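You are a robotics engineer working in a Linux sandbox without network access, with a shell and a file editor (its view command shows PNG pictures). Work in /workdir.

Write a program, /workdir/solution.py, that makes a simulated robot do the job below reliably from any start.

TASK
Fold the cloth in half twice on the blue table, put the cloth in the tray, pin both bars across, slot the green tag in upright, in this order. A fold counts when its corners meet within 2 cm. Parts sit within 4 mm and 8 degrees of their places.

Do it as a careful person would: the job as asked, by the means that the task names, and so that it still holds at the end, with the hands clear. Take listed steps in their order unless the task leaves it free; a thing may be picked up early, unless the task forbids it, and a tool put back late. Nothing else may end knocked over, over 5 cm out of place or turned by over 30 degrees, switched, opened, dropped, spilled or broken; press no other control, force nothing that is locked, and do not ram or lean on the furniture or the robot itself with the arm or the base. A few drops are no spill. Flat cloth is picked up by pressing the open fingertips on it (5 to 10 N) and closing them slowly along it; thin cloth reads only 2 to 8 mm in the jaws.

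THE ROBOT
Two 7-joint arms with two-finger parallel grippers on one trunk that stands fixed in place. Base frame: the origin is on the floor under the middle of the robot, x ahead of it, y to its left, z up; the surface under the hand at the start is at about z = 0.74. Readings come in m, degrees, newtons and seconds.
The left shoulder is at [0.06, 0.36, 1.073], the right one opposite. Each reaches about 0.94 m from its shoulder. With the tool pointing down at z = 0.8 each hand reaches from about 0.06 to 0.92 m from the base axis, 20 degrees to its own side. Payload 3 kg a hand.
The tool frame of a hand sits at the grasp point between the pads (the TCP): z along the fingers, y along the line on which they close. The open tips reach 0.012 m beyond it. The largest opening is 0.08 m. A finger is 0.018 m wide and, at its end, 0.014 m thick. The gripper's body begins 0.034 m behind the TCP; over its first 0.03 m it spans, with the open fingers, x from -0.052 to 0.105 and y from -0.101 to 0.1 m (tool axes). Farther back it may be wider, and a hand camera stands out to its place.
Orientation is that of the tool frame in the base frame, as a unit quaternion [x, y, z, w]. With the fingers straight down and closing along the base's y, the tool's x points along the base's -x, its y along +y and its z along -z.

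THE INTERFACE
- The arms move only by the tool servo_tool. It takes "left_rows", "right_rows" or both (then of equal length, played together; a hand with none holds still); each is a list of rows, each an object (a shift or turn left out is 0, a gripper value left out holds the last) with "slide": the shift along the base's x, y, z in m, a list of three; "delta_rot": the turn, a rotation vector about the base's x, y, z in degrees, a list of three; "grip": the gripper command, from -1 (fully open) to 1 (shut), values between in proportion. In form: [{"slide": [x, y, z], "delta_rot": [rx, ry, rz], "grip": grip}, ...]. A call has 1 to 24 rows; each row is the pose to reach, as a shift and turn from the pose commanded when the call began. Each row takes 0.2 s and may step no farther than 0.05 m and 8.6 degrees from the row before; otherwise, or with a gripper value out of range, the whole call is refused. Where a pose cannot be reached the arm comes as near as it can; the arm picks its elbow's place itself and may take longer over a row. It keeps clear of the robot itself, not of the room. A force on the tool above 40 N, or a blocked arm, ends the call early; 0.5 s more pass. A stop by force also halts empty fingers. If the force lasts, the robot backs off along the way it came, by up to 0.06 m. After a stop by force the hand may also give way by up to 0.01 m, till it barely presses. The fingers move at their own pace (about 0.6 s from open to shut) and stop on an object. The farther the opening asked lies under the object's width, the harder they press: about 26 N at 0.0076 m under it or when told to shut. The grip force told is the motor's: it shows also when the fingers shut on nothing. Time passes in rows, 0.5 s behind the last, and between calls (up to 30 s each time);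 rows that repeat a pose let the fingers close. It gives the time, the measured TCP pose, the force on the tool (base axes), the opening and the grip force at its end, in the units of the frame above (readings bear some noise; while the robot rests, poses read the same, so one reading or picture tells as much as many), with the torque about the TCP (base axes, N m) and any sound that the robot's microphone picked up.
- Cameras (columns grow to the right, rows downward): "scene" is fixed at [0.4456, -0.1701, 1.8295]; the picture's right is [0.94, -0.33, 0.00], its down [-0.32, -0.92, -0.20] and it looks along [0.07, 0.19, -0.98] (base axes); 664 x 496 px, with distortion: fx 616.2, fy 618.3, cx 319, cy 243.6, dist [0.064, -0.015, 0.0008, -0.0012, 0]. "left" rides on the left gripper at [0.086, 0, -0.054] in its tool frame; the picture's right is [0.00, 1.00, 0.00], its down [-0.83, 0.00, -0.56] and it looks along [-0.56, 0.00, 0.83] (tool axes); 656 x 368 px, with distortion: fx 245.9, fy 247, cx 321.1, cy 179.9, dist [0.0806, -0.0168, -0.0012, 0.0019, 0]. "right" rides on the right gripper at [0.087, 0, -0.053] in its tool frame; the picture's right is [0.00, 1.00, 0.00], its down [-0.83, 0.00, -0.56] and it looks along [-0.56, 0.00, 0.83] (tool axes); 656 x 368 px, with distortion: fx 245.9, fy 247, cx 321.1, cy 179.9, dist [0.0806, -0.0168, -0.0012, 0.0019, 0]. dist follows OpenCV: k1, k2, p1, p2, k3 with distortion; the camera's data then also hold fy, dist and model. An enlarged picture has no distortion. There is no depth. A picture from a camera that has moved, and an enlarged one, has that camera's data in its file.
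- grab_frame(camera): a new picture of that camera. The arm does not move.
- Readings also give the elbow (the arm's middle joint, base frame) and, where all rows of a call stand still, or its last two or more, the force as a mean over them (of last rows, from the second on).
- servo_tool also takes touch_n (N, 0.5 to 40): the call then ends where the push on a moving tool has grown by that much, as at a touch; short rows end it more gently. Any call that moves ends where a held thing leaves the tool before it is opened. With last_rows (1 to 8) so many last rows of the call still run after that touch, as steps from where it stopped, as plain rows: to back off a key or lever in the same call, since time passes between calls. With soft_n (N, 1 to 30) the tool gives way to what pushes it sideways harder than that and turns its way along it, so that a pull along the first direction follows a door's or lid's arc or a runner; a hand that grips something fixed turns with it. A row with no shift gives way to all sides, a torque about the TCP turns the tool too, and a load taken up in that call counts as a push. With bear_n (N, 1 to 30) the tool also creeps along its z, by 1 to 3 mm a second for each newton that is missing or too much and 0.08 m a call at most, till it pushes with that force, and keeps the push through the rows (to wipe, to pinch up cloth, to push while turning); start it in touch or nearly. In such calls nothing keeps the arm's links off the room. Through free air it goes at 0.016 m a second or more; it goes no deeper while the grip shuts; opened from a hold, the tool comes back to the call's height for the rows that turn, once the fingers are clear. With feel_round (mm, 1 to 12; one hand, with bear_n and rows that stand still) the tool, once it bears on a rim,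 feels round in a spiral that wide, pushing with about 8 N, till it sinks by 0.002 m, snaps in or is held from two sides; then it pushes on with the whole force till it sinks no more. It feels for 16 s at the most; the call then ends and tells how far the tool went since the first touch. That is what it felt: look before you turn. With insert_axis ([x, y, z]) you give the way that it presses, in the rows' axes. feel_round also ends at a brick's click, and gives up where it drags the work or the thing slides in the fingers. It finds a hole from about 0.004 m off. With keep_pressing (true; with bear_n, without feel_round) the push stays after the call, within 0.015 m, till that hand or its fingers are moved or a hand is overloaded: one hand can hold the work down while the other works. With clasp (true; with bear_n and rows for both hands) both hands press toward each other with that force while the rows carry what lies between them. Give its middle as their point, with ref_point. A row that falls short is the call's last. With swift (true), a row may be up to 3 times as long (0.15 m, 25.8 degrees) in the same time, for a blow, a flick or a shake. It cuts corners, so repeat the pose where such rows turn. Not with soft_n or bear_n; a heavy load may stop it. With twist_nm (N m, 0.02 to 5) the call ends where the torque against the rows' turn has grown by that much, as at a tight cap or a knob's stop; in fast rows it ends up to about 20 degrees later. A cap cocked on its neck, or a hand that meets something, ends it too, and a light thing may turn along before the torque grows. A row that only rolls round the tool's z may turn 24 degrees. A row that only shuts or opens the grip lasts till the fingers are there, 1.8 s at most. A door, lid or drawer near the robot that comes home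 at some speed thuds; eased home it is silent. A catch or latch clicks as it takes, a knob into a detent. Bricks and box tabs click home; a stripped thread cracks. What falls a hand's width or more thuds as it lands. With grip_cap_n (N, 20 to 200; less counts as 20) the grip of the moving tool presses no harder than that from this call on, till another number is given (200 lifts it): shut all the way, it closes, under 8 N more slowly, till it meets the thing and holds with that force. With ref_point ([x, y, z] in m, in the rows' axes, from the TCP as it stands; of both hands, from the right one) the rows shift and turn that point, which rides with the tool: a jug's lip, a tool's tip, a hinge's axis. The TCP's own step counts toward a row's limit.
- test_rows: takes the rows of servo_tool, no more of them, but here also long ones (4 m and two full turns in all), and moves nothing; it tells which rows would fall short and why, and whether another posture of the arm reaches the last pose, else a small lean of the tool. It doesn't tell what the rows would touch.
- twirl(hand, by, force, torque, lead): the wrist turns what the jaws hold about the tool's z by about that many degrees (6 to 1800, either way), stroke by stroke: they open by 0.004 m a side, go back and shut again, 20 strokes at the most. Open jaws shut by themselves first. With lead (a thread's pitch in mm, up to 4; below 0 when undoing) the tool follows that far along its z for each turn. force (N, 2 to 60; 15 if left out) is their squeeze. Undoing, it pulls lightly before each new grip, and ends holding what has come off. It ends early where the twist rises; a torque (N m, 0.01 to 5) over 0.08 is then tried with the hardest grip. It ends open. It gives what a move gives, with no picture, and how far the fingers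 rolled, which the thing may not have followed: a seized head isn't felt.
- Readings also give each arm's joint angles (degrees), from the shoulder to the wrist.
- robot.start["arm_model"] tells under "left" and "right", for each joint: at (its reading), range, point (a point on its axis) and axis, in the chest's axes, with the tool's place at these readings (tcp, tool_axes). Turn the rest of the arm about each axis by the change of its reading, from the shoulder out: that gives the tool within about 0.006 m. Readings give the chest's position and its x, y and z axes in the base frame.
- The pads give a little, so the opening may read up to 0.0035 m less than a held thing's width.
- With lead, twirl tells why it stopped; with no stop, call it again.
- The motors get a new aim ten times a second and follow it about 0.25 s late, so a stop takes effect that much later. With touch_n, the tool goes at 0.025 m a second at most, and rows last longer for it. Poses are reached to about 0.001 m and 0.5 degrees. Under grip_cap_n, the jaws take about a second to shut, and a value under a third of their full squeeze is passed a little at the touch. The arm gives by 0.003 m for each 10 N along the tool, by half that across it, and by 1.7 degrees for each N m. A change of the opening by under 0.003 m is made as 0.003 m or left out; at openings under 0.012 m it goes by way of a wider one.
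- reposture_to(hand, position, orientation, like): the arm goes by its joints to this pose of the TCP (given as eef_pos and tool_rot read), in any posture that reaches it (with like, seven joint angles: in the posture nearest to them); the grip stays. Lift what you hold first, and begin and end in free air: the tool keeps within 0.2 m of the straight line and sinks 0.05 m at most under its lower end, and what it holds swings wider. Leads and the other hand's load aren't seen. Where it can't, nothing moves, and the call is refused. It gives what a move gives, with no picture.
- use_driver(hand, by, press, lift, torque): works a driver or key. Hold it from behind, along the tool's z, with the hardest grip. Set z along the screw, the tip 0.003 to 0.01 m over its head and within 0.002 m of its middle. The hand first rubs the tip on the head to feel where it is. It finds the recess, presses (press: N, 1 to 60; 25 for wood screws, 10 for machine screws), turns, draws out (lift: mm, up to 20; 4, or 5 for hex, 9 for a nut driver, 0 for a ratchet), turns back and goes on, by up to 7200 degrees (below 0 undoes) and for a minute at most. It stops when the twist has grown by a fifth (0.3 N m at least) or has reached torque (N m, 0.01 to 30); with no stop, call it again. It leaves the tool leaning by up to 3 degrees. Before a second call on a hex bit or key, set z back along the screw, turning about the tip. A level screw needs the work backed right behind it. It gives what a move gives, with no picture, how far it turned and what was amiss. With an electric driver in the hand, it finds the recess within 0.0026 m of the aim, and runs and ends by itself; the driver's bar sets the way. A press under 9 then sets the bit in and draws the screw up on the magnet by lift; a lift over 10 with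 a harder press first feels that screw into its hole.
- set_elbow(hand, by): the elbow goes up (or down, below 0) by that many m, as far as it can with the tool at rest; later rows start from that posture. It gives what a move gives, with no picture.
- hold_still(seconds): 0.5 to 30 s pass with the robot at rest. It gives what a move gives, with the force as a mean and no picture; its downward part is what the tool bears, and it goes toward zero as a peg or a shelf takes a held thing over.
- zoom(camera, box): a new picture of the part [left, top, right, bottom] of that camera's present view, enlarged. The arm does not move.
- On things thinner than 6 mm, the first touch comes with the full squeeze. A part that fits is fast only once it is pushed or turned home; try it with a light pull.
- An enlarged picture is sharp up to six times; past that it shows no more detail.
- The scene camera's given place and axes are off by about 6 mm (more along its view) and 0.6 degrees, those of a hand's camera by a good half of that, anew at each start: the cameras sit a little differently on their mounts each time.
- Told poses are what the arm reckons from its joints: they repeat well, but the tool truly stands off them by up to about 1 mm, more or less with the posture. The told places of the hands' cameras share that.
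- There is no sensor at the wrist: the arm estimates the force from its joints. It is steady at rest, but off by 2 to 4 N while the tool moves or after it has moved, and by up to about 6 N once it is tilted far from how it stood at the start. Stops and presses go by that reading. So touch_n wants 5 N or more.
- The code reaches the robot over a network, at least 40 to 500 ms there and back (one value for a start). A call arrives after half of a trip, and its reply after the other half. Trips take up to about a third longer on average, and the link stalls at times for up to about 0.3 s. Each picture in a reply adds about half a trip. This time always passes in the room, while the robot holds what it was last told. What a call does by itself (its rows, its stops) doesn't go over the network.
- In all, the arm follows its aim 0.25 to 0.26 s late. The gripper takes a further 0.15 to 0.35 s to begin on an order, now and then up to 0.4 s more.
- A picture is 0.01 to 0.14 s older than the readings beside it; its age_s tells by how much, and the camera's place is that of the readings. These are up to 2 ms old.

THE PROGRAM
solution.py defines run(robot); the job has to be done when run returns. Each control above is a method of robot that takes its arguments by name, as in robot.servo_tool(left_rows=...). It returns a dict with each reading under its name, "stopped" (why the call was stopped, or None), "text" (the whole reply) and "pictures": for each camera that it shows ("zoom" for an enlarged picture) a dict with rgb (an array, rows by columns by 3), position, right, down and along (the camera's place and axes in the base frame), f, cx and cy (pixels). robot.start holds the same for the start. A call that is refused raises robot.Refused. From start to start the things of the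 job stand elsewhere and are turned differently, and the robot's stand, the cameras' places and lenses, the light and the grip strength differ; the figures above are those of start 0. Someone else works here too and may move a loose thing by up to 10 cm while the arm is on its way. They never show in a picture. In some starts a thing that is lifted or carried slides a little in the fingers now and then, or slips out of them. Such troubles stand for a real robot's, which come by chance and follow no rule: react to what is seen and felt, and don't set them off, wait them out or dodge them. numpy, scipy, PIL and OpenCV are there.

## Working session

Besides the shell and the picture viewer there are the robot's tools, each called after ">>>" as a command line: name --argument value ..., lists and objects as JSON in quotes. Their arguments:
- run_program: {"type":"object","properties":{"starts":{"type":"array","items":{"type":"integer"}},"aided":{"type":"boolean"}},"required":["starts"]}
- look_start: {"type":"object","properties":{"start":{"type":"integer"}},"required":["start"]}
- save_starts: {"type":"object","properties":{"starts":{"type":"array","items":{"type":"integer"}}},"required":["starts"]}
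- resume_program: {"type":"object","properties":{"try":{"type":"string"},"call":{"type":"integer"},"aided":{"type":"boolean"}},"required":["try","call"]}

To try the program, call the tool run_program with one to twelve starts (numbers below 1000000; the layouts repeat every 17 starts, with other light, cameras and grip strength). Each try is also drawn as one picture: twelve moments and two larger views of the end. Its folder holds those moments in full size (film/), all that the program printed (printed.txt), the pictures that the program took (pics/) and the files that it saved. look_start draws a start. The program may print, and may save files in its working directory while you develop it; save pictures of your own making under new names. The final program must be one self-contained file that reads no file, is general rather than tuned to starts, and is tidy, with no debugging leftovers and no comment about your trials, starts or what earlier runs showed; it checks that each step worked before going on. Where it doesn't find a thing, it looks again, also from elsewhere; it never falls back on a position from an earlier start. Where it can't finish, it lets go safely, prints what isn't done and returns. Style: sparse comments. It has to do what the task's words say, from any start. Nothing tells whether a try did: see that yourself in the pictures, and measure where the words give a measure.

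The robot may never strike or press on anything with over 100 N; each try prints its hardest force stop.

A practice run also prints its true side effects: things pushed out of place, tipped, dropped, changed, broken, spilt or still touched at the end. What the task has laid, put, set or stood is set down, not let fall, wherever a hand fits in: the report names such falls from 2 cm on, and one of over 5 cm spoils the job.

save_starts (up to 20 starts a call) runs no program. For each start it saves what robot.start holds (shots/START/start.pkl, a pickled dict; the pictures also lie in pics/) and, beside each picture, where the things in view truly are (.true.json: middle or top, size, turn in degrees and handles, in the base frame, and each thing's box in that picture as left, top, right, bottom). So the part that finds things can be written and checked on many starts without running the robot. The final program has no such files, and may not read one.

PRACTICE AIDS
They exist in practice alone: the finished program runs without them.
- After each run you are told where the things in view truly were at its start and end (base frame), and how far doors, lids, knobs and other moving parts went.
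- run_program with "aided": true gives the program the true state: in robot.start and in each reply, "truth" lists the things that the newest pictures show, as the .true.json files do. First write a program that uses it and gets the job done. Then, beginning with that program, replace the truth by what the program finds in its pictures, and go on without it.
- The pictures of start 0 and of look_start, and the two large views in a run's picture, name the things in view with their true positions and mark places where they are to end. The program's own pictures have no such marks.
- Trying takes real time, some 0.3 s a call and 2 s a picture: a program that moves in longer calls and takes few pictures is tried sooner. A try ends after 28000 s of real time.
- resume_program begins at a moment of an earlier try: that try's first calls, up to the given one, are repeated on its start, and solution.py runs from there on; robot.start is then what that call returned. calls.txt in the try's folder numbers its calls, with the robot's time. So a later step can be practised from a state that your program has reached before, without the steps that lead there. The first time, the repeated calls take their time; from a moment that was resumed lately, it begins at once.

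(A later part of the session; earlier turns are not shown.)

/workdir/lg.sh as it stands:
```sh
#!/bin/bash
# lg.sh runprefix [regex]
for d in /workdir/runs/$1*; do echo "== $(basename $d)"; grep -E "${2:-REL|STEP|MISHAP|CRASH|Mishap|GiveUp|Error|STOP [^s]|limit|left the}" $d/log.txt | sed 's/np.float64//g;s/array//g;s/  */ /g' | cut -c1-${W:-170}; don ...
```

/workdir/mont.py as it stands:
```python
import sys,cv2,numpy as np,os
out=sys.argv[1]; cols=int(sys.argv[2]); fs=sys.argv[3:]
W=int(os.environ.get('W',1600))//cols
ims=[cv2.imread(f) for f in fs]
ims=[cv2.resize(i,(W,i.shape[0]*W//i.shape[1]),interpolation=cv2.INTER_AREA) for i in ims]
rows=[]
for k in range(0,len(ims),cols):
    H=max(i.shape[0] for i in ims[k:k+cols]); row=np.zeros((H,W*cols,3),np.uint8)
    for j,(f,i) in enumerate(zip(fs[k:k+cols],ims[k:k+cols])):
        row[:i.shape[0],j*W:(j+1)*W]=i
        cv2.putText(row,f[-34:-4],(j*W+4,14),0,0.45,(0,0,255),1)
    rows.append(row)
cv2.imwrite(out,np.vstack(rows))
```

```bash
cd /workdir; cat src/b_see.py src/c_find.py src/dbg.py
```

```text
class View:
    """A picture and its camera; `mount` corrects the camera's told turn (rad) and place (m)."""

    def __init__(self, picture, mount=np.zeros(6), jaws=np.inf):
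        self.picture, self.rgb, self.jaws = picture, picture["rgb"].astype(np.float32), jaws
        self.remount(mount)

    def remount(self, mount):
        told = np.array([self.picture[k] for k in ("right", "down", "along")], float)
        self.axes = Rotation.from_rotvec(mount[:3]).as_matrix() @ told
        self.eye = np.array(self.picture["position"], float) + mount[3:] @ told

    def project(self, points):
        c = self.picture
        k1, k2, p1, p2, k3 = c.get("dist", np.zeros(5))
        q = (points - self.eye) @ self.axes.T
        x, y = np.clip(np.moveaxis(q[..., :2] / np.maximum(q[..., 2:], 1e-6), -1, 0), -1.6, 1.6)
        r = x * x + y * y
        gain = 1 + r * (k1 + r * (k2 + r * k3))
        return (c["cx"] + c["f"] * (x * gain + 2 * p1 * x * y + p2 * (r + 2 * x * x)),
                c["cy"] + c.get("fy", c["f"]) * (y * gain + 2 * p2 * x * y + p1 * (r + 2 * y * y)))

    def shows(self, points):
        u, v = self.project(points)
        clear = (v < FINGER_ROW) | (np.abs(u - self.picture["cx"]) < 1170 * (self.jaws - 0.02))
        return clear & (u > 1) & (v > 1) & (u < self.rgb.shape[1] - 2) & (v < self.rgb.shape[0] - 2)


class Plan:
    """A view redrawn to scale on a plane: rows run along `first`, columns along `second`."""

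    def __init__(self, view, centre, reach, step, first=X, second=None):
        self.centre, self.step, self.first = centre, step, first
        self.second = np.cross(Z, first) if second is None else second
        self.half = np.round(np.array(reach) / step).astype(int)
        self.points = self.at(*np.indices(2 * self.half + 1))
        u, v = (a.astype(np.float32) for a in view.project(self.points))
        self.rgb = np.maximum(cv2.remap(view.rgb, u, v, cv2.INTER_CUBIC, borderMode=cv2.BORDER_REPLICATE), 1)
        self.seen = view.shows(self.points)

    def at(self, row, column):
        return self.centre + self.step * (np.multiply.outer(row - self.half[0], self.first)
                                          + np.multiply.outer(column - self.half[1], self.second))

    def index(self, points):
        return [(points - self.centre) @ axis / self.step + half
                for axis, half in zip((self.first, self.second), self.half)]

    def blur(self, image, sigma):
        return cv2.GaussianBlur(image.astype(np.float32), (0, 0), sigma / self.step)

    def match(self, image, shape, reach, turns):
        """The best place and turn of a template shape(along, across), and its score."""
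        span = np.arange(-int(reach / self.step), int(reach / self.step) + 1) * self.step
        a, b = np.meshgrid(span, span, indexing="ij")
        image = (image * self.seen).astype(np.float32)
        best = None
        for turn in turns:
            c, s, _ = heading(turn)
            kernel = shape(c * a + s * b, c * b - s * a).astype(np.float32)
            score = cv2.filter2D(image, -1, kernel / np.abs(kernel).sum(), borderType=cv2.BORDER_CONSTANT)
            if best is None or score.max() > best[2]:
                best = (self.at(*np.unravel_index(score.argmax(), score.shape)),
                        bearing(self.first) + turn, float(score.max()))
        return best


def ramp(x, low, high):
    return np.clip((x - low) / (high - low), 0, 1)


def contrast(rgb, first, second):
    return (rgb[..., first] - rgb[..., second]) / (rgb[..., first] + rgb[..., second] + 8)


def blueness(rgb):
    return ramp(contrast(rgb, 2, 0), -0.02, 0.06) * ramp(rgb[..., 2], 45, 70)


def yellowness(rgb):
    return ramp(contrast(rgb, 1, 2), 0.2, 0.32) * (np.abs(contrast(rgb, 0, 1) - 0.07) < 0.12)


def greenness(rgb):
    return ramp(np.minimum(contrast(rgb, 1, 0), contrast(rgb, 1, 2)), 0.05, 0.15)


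def table_colour(plan):
    blue = plan.seen & (contrast(plan.rgb, 2, 0) > 0.07)
    return np.median(plan.rgb[blue if blue.any() else ...].reshape(-1, 3), axis=0)


def edge_shape(size, width):
    def shape(a, b):
        d = outside(a, b, size) / width
        return -d * np.exp(-d * d)
    return shape


def find_mount(views, middle, yaw):
    """The camera correction under which all views of the flat cloth agree, if there is one."""
    def mismatch(mount):
        samples = []
        for view, plan, layer, (eye, axes) in zip(views, plans, layers, told):
            view.remount(mount)
            rays = (points - view.eye) @ view.axes.T @ axes
            hits = eye + rays * (middle[2] - eye[2]) / rays[:, 2:]
            samples.append(map_coordinates(layer, plan.index(hits), order=1, mode="nearest"))
        return np.concatenate([(samples[i] - samples[j])[shown[i] & shown[j]]
                               for i in range(len(views)) for j in range(i)])

    middle, half = level(middle, TABLE + 0.002), np.array(CLOTH) / 2
    told = [(view.eye, view.axes) for view in views]
    plans = [Plan(view, middle, half + 0.05, 0.001, heading(yaw)) for view in views]
    lights = [np.log(plan.rgb[..., 0] + plan.rgb[..., 2] + 10) for plan in plans]
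    grid = (slice(35, -35, 3),) * 2
    points = plans[0].points[grid].reshape(-1, 3)
    shown = [(plan.blur(plan.seen, 0.008) > 0.97)[grid].ravel() for plan in plans]
    usual = np.repeat([0.006, 0.003], 3)
    for mount in np.r_[np.zeros((1, 6)), 2 * np.diag(usual), -2 * np.diag(usual)]:
        for sigma, doubt in ((0.006, 4), (0.002, 1)):
            layers = [plan.blur(light, sigma) - plan.blur(light, 2.5 * sigma) for plan, light in zip(plans, lights)]
            layers = [layer / layer[grid].ravel()[seen].std() for layer, seen in zip(layers, shown)]
            mount = least_squares(lambda m: np.r_[mismatch(m), doubt * m / usual], mount, x_scale=usual,
                                  loss="soft_l1", f_scale=0.5, max_nfev=12).x
        if np.std(mismatch(mount)) < 0.45:
            note("mismatch", np.std(mismatch(mount)))  # dbg
            return mount
    return None


def cloth_cover(plan):
    """1 on the cloth, white and stripes alike, and 0 on the table."""
    blue, table = plan.rgb[..., 2], table_colour(plan)[2]
    white = np.percentile(blue[plan.seen], 97) if plan.seen.any() else 255
    cover = ramp(blue, 0.7 * table + 0.3 * white, 0.4 * table + 0.6 * white + 1)
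    return cover * (contrast(plan.rgb, 2, 0) > -0.1)


def find_table(view):
    """The blue table's near right corner."""
    def shape(a, b):
        d = np.maximum(-a, -b) / 0.008
        return -d * np.exp(-d * d)

    plan = Plan(view, vec(0.4, -0.33, TABLE), (0.3, 0.35), 0.003)
    place, _, score = plan.match(blueness(plan.rgb), shape, 0.2, [0])
    return place if score > 0.2 else None


def find_cloth(view, near, reach, width=CLOTH[0]):
    """The middle and the turn of the cloth, lying open or as a strip of that width."""
    plan = Plan(view, level(near, TABLE + 0.002), np.array(CLOTH) / 2 + reach + 0.03, 0.003)
    cover = plan.blur(cloth_cover(plan), 0.003)
    place, yaw, score = plan.match(cover, edge_shape((width, CLOTH[1]), 0.02), 0.26, range(-30, 31, 2))
    return (place, yaw) if score > 0.25 else None


def find_cloth_end(view, near, outward, width):
    """The middle of a short edge of the flat cloth, if it is as wide as it should be."""
    plan = Plan(view, level(near, TABLE + 0.002), (0.05, width / 2 + 0.04), 0.0005, outward)
    cover = (plan.blur(cloth_cover(plan), 0.001) > 0.5).astype(np.uint8)
    labels = cv2.connectedComponents(cv2.morphologyEx(cover, cv2.MORPH_CLOSE, np.ones((21, 21))))[1]
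    cover = (labels > 0) & (labels == labels[20, plan.half[1]])
    rows, columns = np.nonzero(cv2.morphologyEx(cover.astype(np.uint8), cv2.MORPH_OPEN, np.ones((13, 13))))
    corners = []
    for side in (-1, 1):
        column = plan.half[1] + side * width / 2 / plan.step
        reach = rows + side * columns
        if not len(reach):
            return None
        tip = reach > reach.max() - 0.008 / plan.step
        corner = rows[tip].max(), side * (side * columns[tip]).max()
        if np.hypot(corner[0] - plan.half[0], corner[1] - column) > 0.03 / plan.step or not plan.seen[corner]:
            return None
        corners.append(plan.at(*corner))
    note("  end width", round(np.linalg.norm(corners[0] - corners[1]) * 1000))  # dbg
    return (corners[0] + corners[1]) / 2 if abs(np.linalg.norm(corners[0] - corners[1]) - width) < 0.015 else None


def find_tray(view, near, reach):
    """The middle of the tray's rim and its turn: first by its grey outline, then by the rim's bright line."""
    def rim_line(a, b):
        return np.exp(-(outside(a, b, TRAY) / 0.002) ** 2) * ((np.abs(a) < 0.11) | (np.abs(b) < 0.085))

    def misfit(pose):
        points = place + vec(pose[0], pose[1], 0) + spin(Z, yaw + pose[2]).apply(rim * (1 + pose[3]))
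        return 1 - map_coordinates(lines, plan.index(points), order=1)

    plan = Plan(view, level(near, RIM), np.array(TRAY) / 2 + reach + 0.02, 0.002)
    tint = contrast(plan.rgb, 2, 0) / max(contrast(table_colour(plan), 2, 0), 0.05)
    grey = (1 - ramp(tint, 0.35, 0.75)) * (1 - cloth_cover(plan))
    place, yaw, score = plan.match(grey - 0.5, edge_shape(TRAY, 0.008), 0.18, range(-36, 37, 2))
    if score < 0.14:
        return None
    s0 = score  # dbg
    plan = Plan(view, place, np.array(TRAY) / 2 + 0.02, 0.001, heading(yaw))
    light = np.log(plan.rgb[..., 0] + plan.rgb[..., 1] + 10)
    lines = np.clip(plan.blur(light, 0.001) - plan.blur(light, 0.003), -0.1, 0.1) * 10
    place, yaw, score = plan.match(lines, rim_line, 0.145, np.arange(-2, 2.1, 0.5))
    if score < 0.25:
        return None
    t = np.linspace(-0.42, 0.42, 80)
    rim = np.concatenate([np.c_[a + 0 * t, b + 0 * t, 0 * t] for a, b in ((t, 0.5), (t, -0.5), (0.5, t), (-0.5, t))])
    rim *= (*TRAY, 0)
    pose = least_squares(misfit, np.zeros(4), x_scale=(0.001, 0.001, 0.5, 0.01)).x
    note("tray", round(s0, 2), round(score, 2), pose * (1000, 1000, 1, 100))  # dbg
    return place + vec(pose[0], pose[1], 0), yaw + pose[2]


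def find_bars(view, near, reach):
    """The middles and headings of the bars that lie flat on the table."""
    plan = Plan(view, level(near, TABLE + BAR_HEIGHT), (reach + 0.13,) * 2, 0.003)
    yellow, bars = yellowness(plan.rgb), []
    for _ in range(2):
        place, yaw, score = plan.match(yellow, edge_shape(BAR, 0.012), 0.15, range(0, 180, 3))
        if score < 0.17:
            break
        yellow[gap_to(plan.points, (place, yaw), BAR) < 0.004] = 0
        bars.append((place, yaw))
        note("bar", round(score, 2))  # dbg
    return bars


def find_hole(view, near, axis=X, across=None):
    """The middle of a bar's hole, in the plane of its top face."""
    def shape(a, b):
        r = np.hypot(a, b)
        ring, disc = (r > 0.0055) & (r < 0.009), r < 0.0045
        return ring / ring.sum() - disc / disc.sum()

    plan = Plan(view, near, (0.026, 0.02), 0.00025, axis, across)
    paint = plan.rgb[..., 0] - 0.5 * plan.rgb[..., 2]
    place, _, score = plan.match(ramp(paint / max(np.percentile(paint, 90), 60), 0.5, 0.8), shape, 0.009, [0])
    note("  hole score", round(score, 2))  # dbg
    return place if score > 0.27 else None


def refine_bar(view, middle, course):
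    """A bar's middle and heading by its two holes."""
    first, second = (find_hole(view, middle + end * HOLE * heading(course), heading(course)) for end in (-1, 1))
    if first is None or second is None or abs(np.linalg.norm(second - first) - 2 * HOLE) > 0.007:
        return None
    return (first + second) / 2, bearing(second - first)


def find_green(view, near, reach, step=0.002):
    """The outline of the largest green patch, in the plane of the tag's top edge."""
    plan = Plan(view, level(near, TAG_TOP), (reach + 0.04,) * 2, step)
    green = ((plan.blur(greenness(plan.rgb), step) > 0.5) & plan.seen).astype(np.uint8)
    outlines = cv2.findContours(green, cv2.RETR_EXTERNAL, cv2.CHAIN_APPROX_NONE)[0]
    hull = max((cv2.convexHull(outline) for outline in outlines), key=cv2.contourArea, default=None)
    if hull is None or cv2.contourArea(hull) * step ** 2 < 1e-4:
        return None
    return plan.at(*hull[:, 0, ::-1].T)


def find_tag(view, near):
    """The middle and heading of the upright green tag's top edge, seen slantwise from one face."""
    ring = find_green(view, near, 0.04, 0.0004)
    if ring is None:
        return None
    away, sides = unit(level(ring.mean(0) - view.eye, 0)), []
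    for a, b in permutations(ring, 2):
        beyond = np.cross(Z, unit(b - a))
        if abs(np.linalg.norm(b - a) - TAG[0]) < 0.005 and beyond @ away > 0.3 and ((ring - a) @ beyond).max() < 0.002:
            sides.append((np.linalg.norm(b - a), (a + b) / 2 - 0.001 * beyond, bearing(b - a)))
    return max(sides, key=lambda side: side[0])[1:] if sides else None


import pickle
np.set_printoptions(precision=2, suppress=True, linewidth=200)
_LOG = open("log.txt", "w")
_S = dict(n=0, truth=[], t=0)
def note(*a):
    _LOG.write("%6.1f " % _S["t"] + " ".join(str(x) for x in a) + "\n"); _LOG.flush()
def moved(arms, rows, stop):
    _S["t"] = arms.reading["time_s"]
    note("  mv", " | ".join("%s %s w%.1f F%s" % (h[0], (arms.pose(h)[0] * 1000).round(1), arms.width(h) * 1000, arms.reading[h + "_wrist_force"]) for h in rows), ("STOP " + stop[:80]) if stop else "")
    if stop == "out of reach": note("STOP", [l for l in arms.reading["text"].split("\n") if "reach" in l], [arms.reading[h + "_joint angles"] for h in rows])
def saw(arms, camera, reply, name=""):
    _S["n"] += 1; _S["truth"] = reply.get("truth") or []
    pic = reply["pictures"].get("zoom") or reply["pictures"][camera]
    base = "%03d_%s%s" % (_S["n"], camera[0], name); note("  pic", base)
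    cv2.imwrite(base + ".png", pic["rgb"][:, :, ::-1])
    pickle.dump(dict(pic, rgb=None, truth=_S["truth"], mount=arms.mount.get(camera), poses={h: arms.pose(h) for h in HANDS}, widths={h: arms.width(h) for h in HANDS}), open(base + ".pkl", "wb"))
def truths(name): return [t for t in _S["truth"] if t["name"] == name]
def check(job, what, *a):
    mm = lambda p, q: ((np.array(p) - q)[:2] * 1000).round(1)
    if what in ("survey", "tray") and job.tray:
        for t in truths("tray"):
            if "top" in t: note("ERR tray", mm(job.tray[0], t["top"]), round(job.tray[1] - t["yaw"] - 90, 2))
    if what in ("survey", "tag") and job.tag:
        for t in truths("green tag"): note("ERR tag", mm(job.tag[0], t["centre"]), round(wrap(job.tag[1] - t["yaw"], 180), 1))
    if what == "survey":
        note("survey", job.corner, job.cloth, job.tray, job.tag, job.bars)
        for t in truths("blue table"): note("ERR corner", job.corner is not None and mm(job.corner, vec(*t["top"]) - vec(0.299, 0.665, 0)))
    if what == "bar":
        for t in truths("keeper bar"):
            if np.linalg.norm(mm(a[0], t["centre"])) < 30: note("ERR bar", mm(a[0], t["centre"]), round(wrap(a[1] - t["yaw"], 180), 1))
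    if what == "held":
        p, q = job.arms.pose(a[0]); yaw = bearing(q.apply(Y)) - 90
        for t in truths("keeper bar") + truths("green tag"):
            d = spin(Z, -yaw).apply(vec(*t["centre"]) - p)
            if abs(d[1]) < 0.02 and np.linalg.norm(d) < 0.13: note("HELD", t["name"], (d * 1000).round(1), "yaw", round(wrap(t["yaw"] - yaw, 180), 1), "tilt", t["tilt"], t["foot_top_z"])
    if what == "ends":
        for t in truths("cloth"):
            k = np.array(t["own_corners"]); k = k[np.argsort(-k[:, 1])]
            note("ERR ends", [None if a[0][h] is None else mm(a[0][h], q.mean(0)) for h, q in zip(HANDS, (k[:2], k[2:]))])
def corners(job):
    for cam in ("left", "right", "scene"):
        job.arms.view(cam)
        for t in truths("cloth"): return np.array(t["own_corners"]), t
def strip(job, name):
    k, t = corners(job); m = job.arms.between(); i = np.argsort(-k[:, 1])
    note("REL %6s" % name, "L", ((k[0] - k[3]) * 1000).round(), "R", ((k[1] - k[2]) * 1000).round(), "from hands", ((k.mean(0) - m) * 1000).round(), "from rod", job.rod and ((k.mean(0) - job.rod[0]) * 1000).round(), "top", t["top_z"])
def say(job, name, hang=False):
    k, t = corners(job); l, r = job.arms.pose("left")[0], job.arms.pose("right")[0]
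    u = heading(bearing(job.arms.pose("right")[1].apply(Y)) - 90); v = np.cross(Z, u)
    A = (k - r) @ np.array([u, v, Z]).T * 1000; C = A[:, 0]; L = -A[:, 2] if hang else A[:, 1]; f = lambda x, s: float(np.dot(x, s)) / 2
    gap = max(np.linalg.norm(k[i] - k[j]) for i in range(4) for j in range(i)) * 1000
    note("REL %6s" % name, "splay %3.0f a %3.0f t %3.0f | delta %3.0f e %3.0f s %3.0f | u %.0f len %.0f" % (f(C, [1, -1, -1, 1]), f(C, [1, 1, -1, -1]), f(C, [1, -1, 1, -1]), f(L, [1, -1, -1, 1]), f(L, [-1, -1, 1, 1]), f(L, [1, -1, 1, -1]), C.mean(), L.mean()),
         "flare %.0f" % f(A[:, 1], [1, -1, -1, 1]) if hang else "GAP %.0f" % gap, "w %.1f %.1f" % (job.arms.width("left") * 1000, job.arms.width("right") * 1000), "top", t["top_z"], "pic", _S["n"])
class Counted:
    def __init__(s, robot): s.r = robot; s.n = 0; s.start = robot.start; s.Refused = robot.Refused; s.last = robot.start
    def __getattr__(s, name):
        def call(**k):
            s.n += 1; s.last = getattr(s.r, name)(**k); return s.last
        return call
def ckey(r): return "/workdir/ck/%.1f_%.4f_%.4f.pkl" % (r["time_s"], r["left_eef_pos"][0], r["right_eef_pos"][1])
def steps(robot, job, plan):
    import glob
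    first = 0
    if robot.start["time_s"] > 0:
        name, state, arms = pickle.load(open(min(glob.glob(ckey(robot.start).split("_")[0] + "_*"), key=lambda f: np.abs(np.array(f[:-4].split("_")[1:], float) - np.array(ckey(robot.start)[:-4].split("_")[1:], float)).sum()), "rb")); first = [p[0] for p in plan].index(name)
        job.__dict__.update(state); job.arms.__dict__.update(arms); note("RESUMED", name)
    for name, step in plan[first:]:
        if robot.n:
            job.arms.reading = robot.hold_still(seconds=0.5)
            pickle.dump((name, {k: v for k, v in job.__dict__.items() if k != "arms"}, {k: v for k, v in job.arms.__dict__.items() if k not in ("robot", "reading")}), open(ckey(robot.last), "wb"))
        note("STEP", name, "call", robot.n); step()
```

```bash
cd /workdir; cat dev/e40.py dev/e41.py; wc -l dev/e38.py dev/h.py; ls runs/074_start4 runs/074_start4/pics; W=220 ./lg.sh 074_start4 "REL|STEP|MISHAP"
```

```text
def relay2(b,g,O,rod):
    k=KK(b)
    y=rod[1]+g('dy',-0.008)+mid(b)[1]-k[:,1].mean()
    swing(b,V(O[0]+0.545,y,0.885),g('dyaw',0),speed=0.02); rep1(b,'hang1',True)
    drape(b,H,-EX,0.15,0.762)
    b.grips(H,[G(0.04)]*2); shift(b,Z*0.1,step=0.025); k=rep1(b,'over'); return k
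def line(b,d,pts,step=0.012,hs=H):
    S={h:b.cmd[h] for h in hs}; z0=b.cmd[hs[-1]][0][2]; P=np.array([(0,z0)]+list(pts)); s=np.r_[0,np.cumsum(np.linalg.norm(np.diff(P,axis=0),axis=1))]
    n=int(np.ceil(s[-1]/step)); Q=[(np.interp(t,s,P[:,0]),np.interp(t,s,P[:,1])-z0) for t in np.arange(1,n+1)/n*s[-1]]
    b.play({h:[(p+d*x+Z*z,q,None) for x,z in Q] for h,(p,q) in S.items()})
def clamp(b,g,p,q):
    u=unit(flat(p-b.cmd['right'][0],0))
    b.go('left',p+Z*0.03+u*0.09,q,grip=G(0.06)); b.go('left',p+Z*0.03); b.go('left',p,step=0.02); b.grips(['left'],[G(0.04),G(0.032),G(0.028),1],grip_cap_n=g('cap',40))
def lay(b,k,floor,pts,step=0.012):
    z0=floor+0.005+mid(b)[2]-k[:,2].min(); S=dict(b.cmd); m=S['left'][0]+EY*0.0
    P=np.array([(0,m[2],0,0),(0,z0,0,0)]+[(x,z0-dz if dz<0.5 else dz,y,a) for x,dz,y,a in pts])
    s=np.r_[0,np.cumsum(np.linalg.norm(np.diff(P*[1,1,1,0.003],axis=0),axis=1))]; n=int(np.ceil(s[-1]/step))
    Q=[[np.interp(t,s,P[:,i]) for i in range(4)] for t in np.arange(1,n+1)/n*s[-1]]
    b.play({h:[(V(m[0]+x,m[1]+y,z)+rz(a).apply(p-m),rz(a)*q,None) for x,z,y,a in Q] for h,(p,q) in S.items()})
def elbow(b,h,by):
    b.last=b.r.set_elbow(hand=h,by=by); J(b); print('REL elbow',b.last[h+'_elbow'],b.last['stopped'],b.pos(h)-b.cmd[h][0])
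def rodfold(b,g,O,rod,k):
    xl=g('xl',0.045); p=flat(rod-EX*0.085,0.7555); span=k[:,0].mean()-xl-p[0]; d=EX; print('REL span',span)
    b.move(left=(V(p[0]+span+0.08,rod[1]+0.12,0.98),ori(-135)),right=(flat(p-EY*0.06,0.87),ori(30)),grip=G(0.046))
    b.move(left=(V(p[0]+span+0.1,rod[1],0.985),ori(-180,-6)),right=(p+Z*0.05,ori(0,-6))); b.go('right',p,step=0.02); b.grips(['right'],[1],grip_cap_n=200); J(b)
    b.go('right',flat(p,0.965),step=0.012); shot(b,'left','side')
    clamp(b,g,flat(p+EX*span,0.963),ori(-180,-6)); say(b,'hang',True)
    swing(b,V(O[0]+0.42,O[1]-0.14,0.964),90); home=dict(b.cmd); J(b); elbow(b,'right',0.3)
    for i,pts in enumerate(g('lays')):
        k=say(b,'hang',True); print('REL',pts)
        if i<2: shot(b,'left','hang',[240,20,400,140])
        lay(b,k,0.74,pts); say(b,'table',pic='left')
        b.move(**{h:(p+V(0.09,0,-0.085),q) for h,(p,q) in home.items()},step=0.016); b.move(**home,step=0.016,hold=3)
def run(robot):
    b=Bot(robot); P=popq(); g=P.get
    O=V(0,0,0); rod=V(0.406,-0.131,0.748)
    k=relay2(b,g,O,rod); rodfold(b,g,O,rod,k)
def relay2(b,g,O,rod):
    k=KK(b)
    y=rod[1]+g('dy',-0.008)+mid(b)[1]-k[:,1].mean()
    swing(b,V(O[0]+0.545,y,0.885),g('dyaw',0),speed=0.02); rep1(b,'hang1',True)
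    drape(b,H,-EX,0.15,0.762)
    b.grips(H,[G(0.04)]*2); shift(b,Z*0.1,step=0.025); k=rep1(b,'over'); return k
def line(b,d,pts,step=0.012,hs=H):
    S={h:b.cmd[h] for h in hs}; z0=b.cmd[hs[-1]][0][2]; P=np.array([(0,z0)]+list(pts)); s=np.r_[0,np.cumsum(np.linalg.norm(np.diff(P,axis=0),axis=1))]
    n=int(np.ceil(s[-1]/step)); Q=[(np.interp(t,s,P[:,0]),np.interp(t,s,P[:,1])-z0) for t in np.arange(1,n+1)/n*s[-1]]
    b.play({h:[(p+d*x+Z*z,q,None) for x,z in Q] for h,(p,q) in S.items()})
def clamp(b,g,p,q):
    u=unit(flat(p-b.cmd['right'][0],0))
    b.go('left',p+Z*0.03+u*0.09,q,grip=G(0.06)); b.go('left',p+Z*0.03); b.go('left',p,step=0.02); b.grips(['left'],[G(0.04),G(0.032),G(0.028),1],grip_cap_n=g('cap',40))
def lay(b,k,floor,pts,step=0.012):
    z0=floor+0.005+mid(b)[2]-k[:,2].min(); S=dict(b.cmd); m=S['left'][0]+EY*0.0
    P=np.array([(0,m[2],0,0),(0,z0,0,0)]+[(x,z0-dz if dz<0.5 else dz,y,a) for x,dz,y,a in pts])
    s=np.r_[0,np.cumsum(np.linalg.norm(np.diff(P*[1,1,1,0.003],axis=0),axis=1))]; n=int(np.ceil(s[-1]/step))
    Q=[[np.interp(t,s,P[:,i]) for i in range(4)] for t in np.arange(1,n+1)/n*s[-1]]
    b.play({h:[(V(m[0]+x,m[1]+y,z)+rz(a).apply(p-m),rz(a)*q,None) for x,z,y,a in Q] for h,(p,q) in S.items()})
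def elbow(b,h,by):
    b.last=b.r.set_elbow(hand=h,by=by); J(b); print('REL elbow',b.last[h+'_elbow'],b.last['stopped'],b.pos(h)-b.cmd[h][0])
def rolled(b,a): b.move(**{h:(p,ry(a)*ori(-90 if h=='left' else 90,-6)) for h,(p,q) in b.cmd.items()},turn=4,hold=2)
def run(robot):
    b=Bot(robot); P=popq(); g=P.get; home=dict(b.cmd); d=EX
    def up():
        b.move(**{h:(p+V(0.09,0,-0.085),None) for h,(p,q) in home.items()},step=0.016); b.move(**home,step=0.016,hold=2)
    k=say(b,'hang',True); lay(b,k,0.74,[(0.04,0.025,0,0),(0.12,0.812,0,0)]); up()
    for a,pts in g('lays'):
        rolled(b,a); k=say(b,'hang',True); print('REL',a,pts)
        lay(b,k,0.74,[p+(0,0) for p in pts]); say(b,'table'); up()
    for a,roll in g('ups'):
        rolled(b,a); k=say(b,'hang',True); print('REL',a,roll)
        lay(b,k,0.74,[p+(0,0) for p in g('tab')]); say(b,'table')
        b.grips(['left'],[G(0.05)]); b.go('left',b.cmd['left'][0]+V(0,0.03,0.1),home['left'][1]); k=say(b,'free')
        p,q=b.cmd['right']; sl=V(0,k[:,1].mean()-(p[1]+0.185),0); print('REL slide',sl[1])
        b.go('right',p+sl,step=0.01)
        b.go('right',flat(p+sl+d*0.035,0.765),ry(roll)*home['right'][1],step=0.006,turn=5); say(b,'pushed',pic='left')
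        b.go('left',home['left'][0]+V(0.05,0.1,0.03))
        line(b,d,[(0.01,0.79),(-0.03,0.85),(-0.09,0.92),(-0.13,0.96)],0.012,['right'])
        b.move(right=home['right'],step=0.015,turn=5)
        clamp(b,g,*home['left']); k=say(b,'hang0',True)
  46 dev/e38.py
  46 dev/h.py
  92 total
runs/074_start4:
001_s.pkl
001_s.png
002_l.pkl
002_l.png
003_l.pkl
003_l.png
004_l.pkl
004_l.png
005_r.pkl
005_r.png
006_r.pkl
006_r.png
007_r.pkl
007_r.png
008_l.pkl
008_l.png
009_r.pkl
009_r.png
010_l.pkl
010_l.png
011_r.pkl
011_r.png
012_r.pkl
012_r.png
013_r.pkl
013_r.png
014_l.pkl
014_l.png
015_r.pkl
015_r.png
016_l.pkl
016_l.png
017_l.pkl
017_l.png
018_r.pkl
018_r.png
019_r.pkl
019_r.png
020_r.pkl
020_r.png
021_l.pkl
021_l.png
022_l.pkl
022_l.png
023_l.pkl
023_l.png
024_l.pkl
024_l.png
025_l.pkl
025_l.png
026_l.pkl
026_l.png
027_l.pkl
027_l.png
028_l.pkl
028_l.png
029_l.pkl
029_l.png
030_l.pkl
030_l.png
031_l.pkl
031_l.png
032_l.pkl
032_l.png
033_l.pkl
033_l.png
034_l.pkl
034_l.png
035_l.pkl
035_l.png
036_l.pkl
036_l.png
037_l.pkl
037_l.png
038_r.pkl
038_r.png
039_r.pkl
039_r.png
040_r.pkl
040_r.png
041_r.pkl
041_r.png
042_r.pkl
042_r.png
043_r.pkl
043_r.png
044_l.pkl
044_l.png
045_l.pkl
045_l.png
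046_l.pkl
046_l.png
047_l.pkl
047_l.png
048_l.pkl
048_l.png
049_s.pkl
049_s.png
050_l.pkl
050_l.png
calls.txt
film
film.png
log.txt
pics
printed.txt
solution.py

runs/074_start4/pics:
000_left.json
000_left.png
000_right.json
000_right.png
000_scene.json
000_scene.png
002_scene.json
002_scene.png
005_left.json
005_left.png
007_left.json
007_left.png
011_left.json
011_left.png
016_right.json
016_right.png
018_right.json
018_right.png
022_right.json
022_right.png
026_left.json
026_left.png
027_right.json
027_right.png
041_left.json
041_left.png
048_right.json
048_right.png
054_right.json
054_right.png
066_right.json
066_right.png
070_left.json
070_left.png
071_right.json
071_right.png
084_left.json
084_left.png
086_left.json
086_left.png
087_right.json
087_right.png
096_right.json
096_right.png
099_right.json
099_right.png
101_left.json
101_left.png
106_left.json
106_left.png
113_left.json
113_left.png
117_left.json
117_left.png
124_left.json
124_left.png
125_left.json
125_left.png
129_left.json
129_left.png
136_left.json
136_left.png
141_left.json
141_left.png
143_left.json
143_left.png
146_left.json
146_left.png
151_left.json
151_left.png
153_left.json
153_left.png
157_left.json
157_left.png
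162_left.json
162_left.png
163_left.json
163_left.png
165_left.json
165_left.png
172_right.json
172_right.png
179_right.json
179_right.png
182_right.json
182_right.png
187_right.json
187_right.png
193_right.json
193_right.png
198_right.json
198_right.png
203_left.json
203_left.png
205_left.json
205_left.png
209_left.json
209_left.png
214_left.json
214_left.png
219_left.json
219_left.png
222_scene.json
222_scene.png
223_left.json
223_left.png
== 074_start4
 0.0 STEP prepare call 0
 34.1 STEP fold_lengthwise call 18
 73.0 REL draped L [ 1. 9. -2.] R [-4. 10. -1.] from hands [ 110. -0. -118.] from rod None top 0.756
 73.0 STEP lay_out_rod call 32
 108.2 STEP drape_over_rod call 52
 138.4 REL draped L [ 4. 9. -2.] R [-3. 8. -1.] from hands [ 110. 0. -120.] from rod [100. -15. -14.] top 0.771
 140.0 REL lead 13.1 x 36.9 yaw 0.1
 140.0 STEP lift_rod call 69
 166.4 REL hang splay -12 a -6 t 8 | delta -31 e -6 s 8 | u 184 len 161 flare 47 w 25.7 21.6 top 0.977 pic 22
 174.2 STEP fold_crosswise call 88
 181.0 REL settle splay -7 a -6 t 12 | delta 34 e -10 s 1 | u 188 len 85 GAP 48 w 25.5 21.6 top 0.826 pic 23
 185.9 REL hang splay -15 a -6 t 10 | delta -29 e -5 s 8 | u 182 len 161 flare 48 w 25.5 21.6 top 0.977 pic 24
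 197.6 REL TABLE splay -5 a -3 t 8 | delta 15 e -27 s -15 | u 189 len 97 GAP 45 w 50.4 21.6 top 0.783 pic 26
 197.6 STEP take_up_again call 101
 225.7 REL hang splay 1 a -4 t 6 | delta -63 e -6 s 10 | u 185 len 161 flare 56 w 25.3 21.6 top 0.976 pic 29
 230.3 REL settle splay -1 a -2 t 6 | delta -4 e -21 s -11 | u 185 len 89 GAP 32 w 25.3 21.6 top 0.826 pic 30
 235.2 REL hang splay -0 a -4 t 5 | delta -64 e -5 s 10 | u 185 len 160 flare 65 w 25.3 21.6 top 0.976 pic 31
 235.2 STEP put_in_tray call 120
 245.0 REL hang splay -0 a -4 t 4 | delta -63 e -6 s 10 | u 186 len 161 flare 61 w 25.3 21.6 top 0.997 pic 32
 249.9 REL tray splay 1 a -4 t 5 | delta -8 e -15 s -3 | u 186 len 97 GAP 25 w 25.3 21.6 top 0.826 pic 33
 261.1 REL TRAY splay 0 a -3 t 5 | delta -12 e -16 s -2 | u 395 len 93 GAP 29 w 50.4 21.6 top 0.773 pic 36
 266.9 STEP pin_bars call 138
 285.6 REL pinned None
 313.8 REL pinned None
 313.8 STEP slot_tag call 167
 354.3 REL slotted (([-0.8 , -0.59, 40. ]), -90.4511385467873)
 354.3 STEP end call 186
 358.5 REL END splay 12 a -16 t 2 | delta 0 e 3 s 5 | u 57 len 885 GAP 29 w 79.9 80.1 top 0.773 pic 50
```

```bash
cd /workdir; python mont.py view/a.png 2 runs/074_start4/0{21,22,23,24,25,26,30,33}_l.png
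```

```text
(no output)
```

View /workdir/view/a.png

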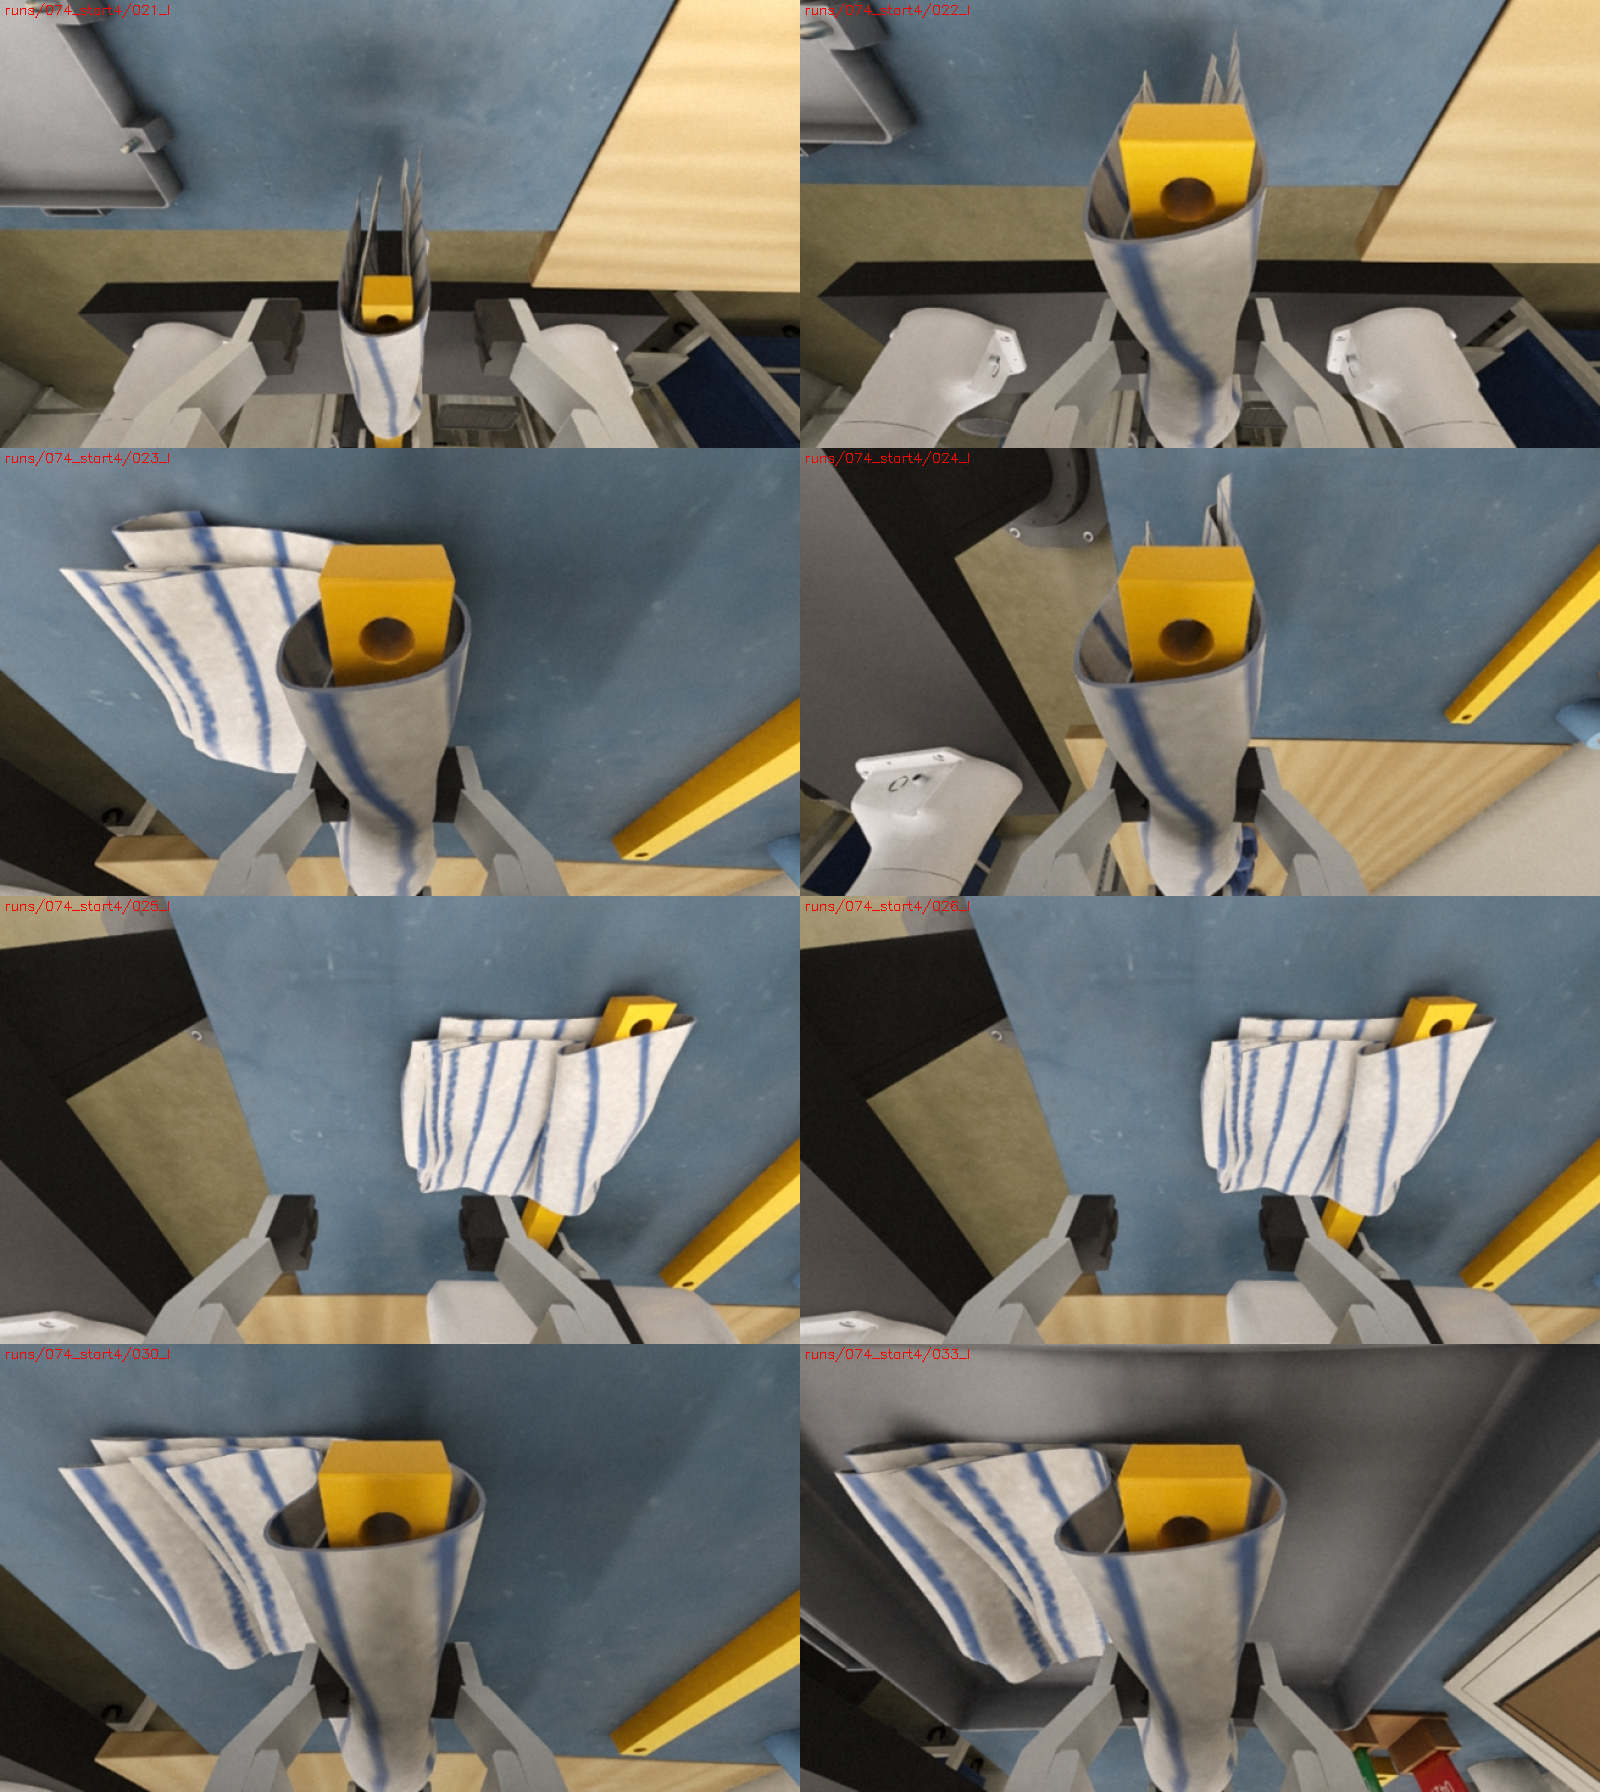

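View /workdir/runs/074_start4/film.png

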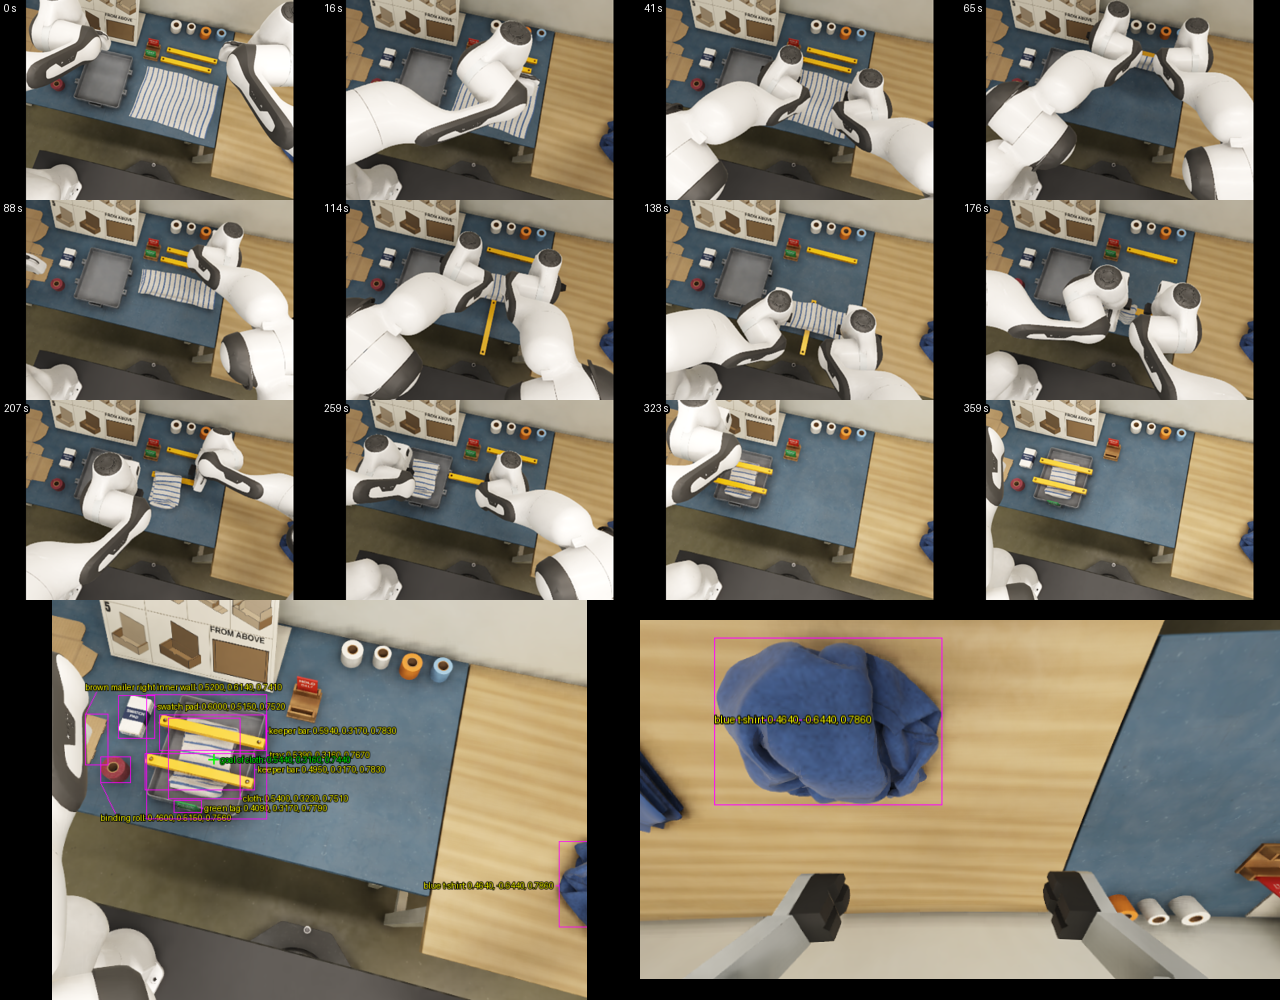

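```bash
cd /workdir; ls dev | tr '\n' ' '; echo; for d in runs/05[5-9]* runs/06[0-9]*; do n=$(grep -c "REL" $d/printed.txt 2>/dev/null); echo "$d $n"; done | tr '\n' ';'; cat dev/h.py | cut -c1-260 | head -50
```

```text
c.py d1.py e1.py e10.py e11.py e12.py e13.py e14.py e15.py e16.py e17.py e18.py e19.py e2.py e20.py e21.py e22.py e23.py e24.py e25.py e26.py e27.py e28.py e29.py e3.py e30.py e31.py e32.py e33.py e34.py e35.py e36.py e37.py e38.py e39.py e4.py e40.py e41.py e5.py e6.py e7.py e8.py e9.py f.py h.py lay.py lib.py mounts.pkl p1.py queue.txt r1.py r2.py r3.py 
runs/055_start0 0;runs/056_start0 0;runs/057_start0 0;runs/058_start0 0;runs/059_start0 0;runs/060_start0 0;runs/061_start10 0;runs/061_start13 0;runs/061_start15 0;runs/061_start16 0;runs/061_start2 0;runs/061_start29 0;runs/061_start3 0;runs/061_start4 0;runs/061_start8 0;runs/061_start9 0;runs/062_start10 0;runs/062_start13 0;runs/062_start2 0;runs/062_start26 0;runs/062_start4 0;runs/062_start42 0;runs/063_start11 0;runs/063_start2 0;runs/064_start101 0;runs/064_start102 0;runs/064_start103 0;runs/064_start104 0;runs/064_start105 0;runs/064_start106 0;runs/064_start107 0;runs/064_start108 0;runs/064_start109 0;runs/064_start110 0;runs/065_start0 0;runs/065_start4 0;runs/066_start0 0;runs/066_start4 0;runs/067_start0 0;runs/068_start0 0;runs/069_start2 0;runs/069_start4 0;def gap(k): return max(np.linalg.norm(k[i]-k[j]) for i in range(4) for j in range(i))*1000
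def W(b): return 'w %.1f %.1f'%(b.width('left')*1000,b.width('right')*1000)
def mid(b): return (b.cmd['left'][0]+b.cmd['right'][0])/2
def KK(b):
    for cam in ('right','left','scene'):
        b.snap(cam); c=b.thing('cloth')
        if c: return np.array(c['own_corners'])
def rep1(b,name,hang=False):
    k=KK(b); u=-EX; A=np.array([u if not hang else Z,EY]).T*1000
    print('REL %6s'%name,'L',((k[0]-k[3])@A).round(),'R',((k[1]-k[2])@A).round(),'mean',(k.mean(0)*1000).round(),'top',b.thing('cloth')['top_z'],W(b)); return k
def say(b,name,hang=False,pic=None):
    if pic: shot(b,pic,name)
    k=KK(b); l,r=b.pos('left'),b.pos('right'); u=unit(flat(l-r,0)); v=np.cross(Z,u)
    A=(k-(l+r)/2)@np.array([u,v,Z]).T*1000; C=A[:,0]; L=-A[:,2] if hang else np.abs(A[:,1]); f=lambda x,s: float(np.dot(x,s))/2
    print('REL %6s'%name,'splay %3.0f a %3.0f t %3.0f | delta %3.0f e %3.0f s %3.0f | u %.0f len %.0f'%(f(C,[1,-1,-1,1]),f(C,[1,1,-1,-1]),f(C,[1,-1,1,-1]),f(L,[1,-1,-1,1]),f(L,[-1,-1,1,1]),f(L,[1,-1,1,-1]),C.mean(),L.mean()),'flare %.0f'%f(A[:,1],[1,-1,-1,1]) 
def path(b,pts,step=0.012,hs=H):
    m=mid(b); pts=np.array([m]+[V(x,m[1],z) for x,z in pts]); s=np.r_[0,np.cumsum(np.linalg.norm(np.diff(pts,axis=0),axis=1))]
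    n=int(np.ceil(s[-1]/step)); P=[V(*[np.interp(t,s,pts[:,i]) for i in range(3)]) for t in np.arange(1,n+1)/n*s[-1]]
    b.play({h:[(b.cmd[h][0]+p-m,b.cmd[h][1],None) for p in P] for h in hs})
def fold1(b,g,O):
    k=K(b); c=k*V(1,1,0)+Z*0.74; w0=0.04; n=8
    L=(c[0]+c[3])/2; Rr=(c[1]+c[2])/2; ey=unit(L-Rr); yaw=ang(ey)-90; ex=dirv(yaw); i=g('in1',0.03)
    T={'left':(L-ey*i+ex*g('oL',0),ori(yaw-90,5)),'right':(Rr+ey*i+ex*g('oR',0),ori(yaw+90,5))}
    b.move(**{h:(p+Z*0.15,q) for h,(p,q) in T.items()},grip=G(w0))
    b.move(**{h:(p+Z*0.022,q) for h,(p,q) in T.items()},step=0.03)
    for h in T: b.go(h,b.cmd[h][0]-V(0,0,0.014),step=0.002,touch_n=5)
    b.play({h:[(*b.cmd[h],G(w0))]*3+[(*b.cmd[h],G(w0*max(0,1-(i+1)/n))) for i in range(n+2)] for h in T},bear_n=5,grip_cap_n=40)
    shift(b,Z*0.13,step=0.012)
    swing(b,O+V(0.69,-0.13,0.88),-yaw,speed=0.02,turn=3); rep1(b,'hang1',True)
    drape(b,H,-EX,0.15,0.76); T=dict(b.cmd)
    b.grips(H,[G(0.04)]*2); shift(b,Z*0.1,step=0.025); rep1(b,'fold1'); shot(b,'right','fold1')
    return T
def take(b,h,p,q):
    b.go(h,flat(p,0.85),q,grip=G(0.05)); b.go(h,flat(p,0.7545),step=0.025); b.grips([h],[1],grip_cap_n=200)
def setrod(b,g,O):
    b.move(left=(O+V(0.5,0.2,0.95),None)); h='right'
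    for _ in range(3):
        b.go(h,O+V(0.66,-0.2,0.95),ori(90),grip=G(0.05)); b.snap(h)
        t=min(bars(b),key=lambda t:t['centre'][0]); yaw=t['yaw']%180
        take(b,h,V(*t['centre']),ori(yaw)); b.go(h,b.cmd[h][0]+Z*0.05,step=0.02)
        e=O+V(g('xr',0.405),-0.13,0.7545)
        if not b.last['stopped']: b.go(h,e+Z*0.05,ori(0),step=0.03)
        if b.width(h)>0.015: break
        print('REL slipped'); b.go(h,b.cmd[h][0]+Z*0.05)
    b.go(h,e+Z*0.0005,step=0.015); b.grips([h],[G(0.05)]); b.go(h,e+Z*0.1); b.snap(h)
    t=min(bars(b),key=lambda t:t['centre'][0]); print('REL rod',t['centre'],t['yaw']); return V(*t['centre']),t['yaw']
```

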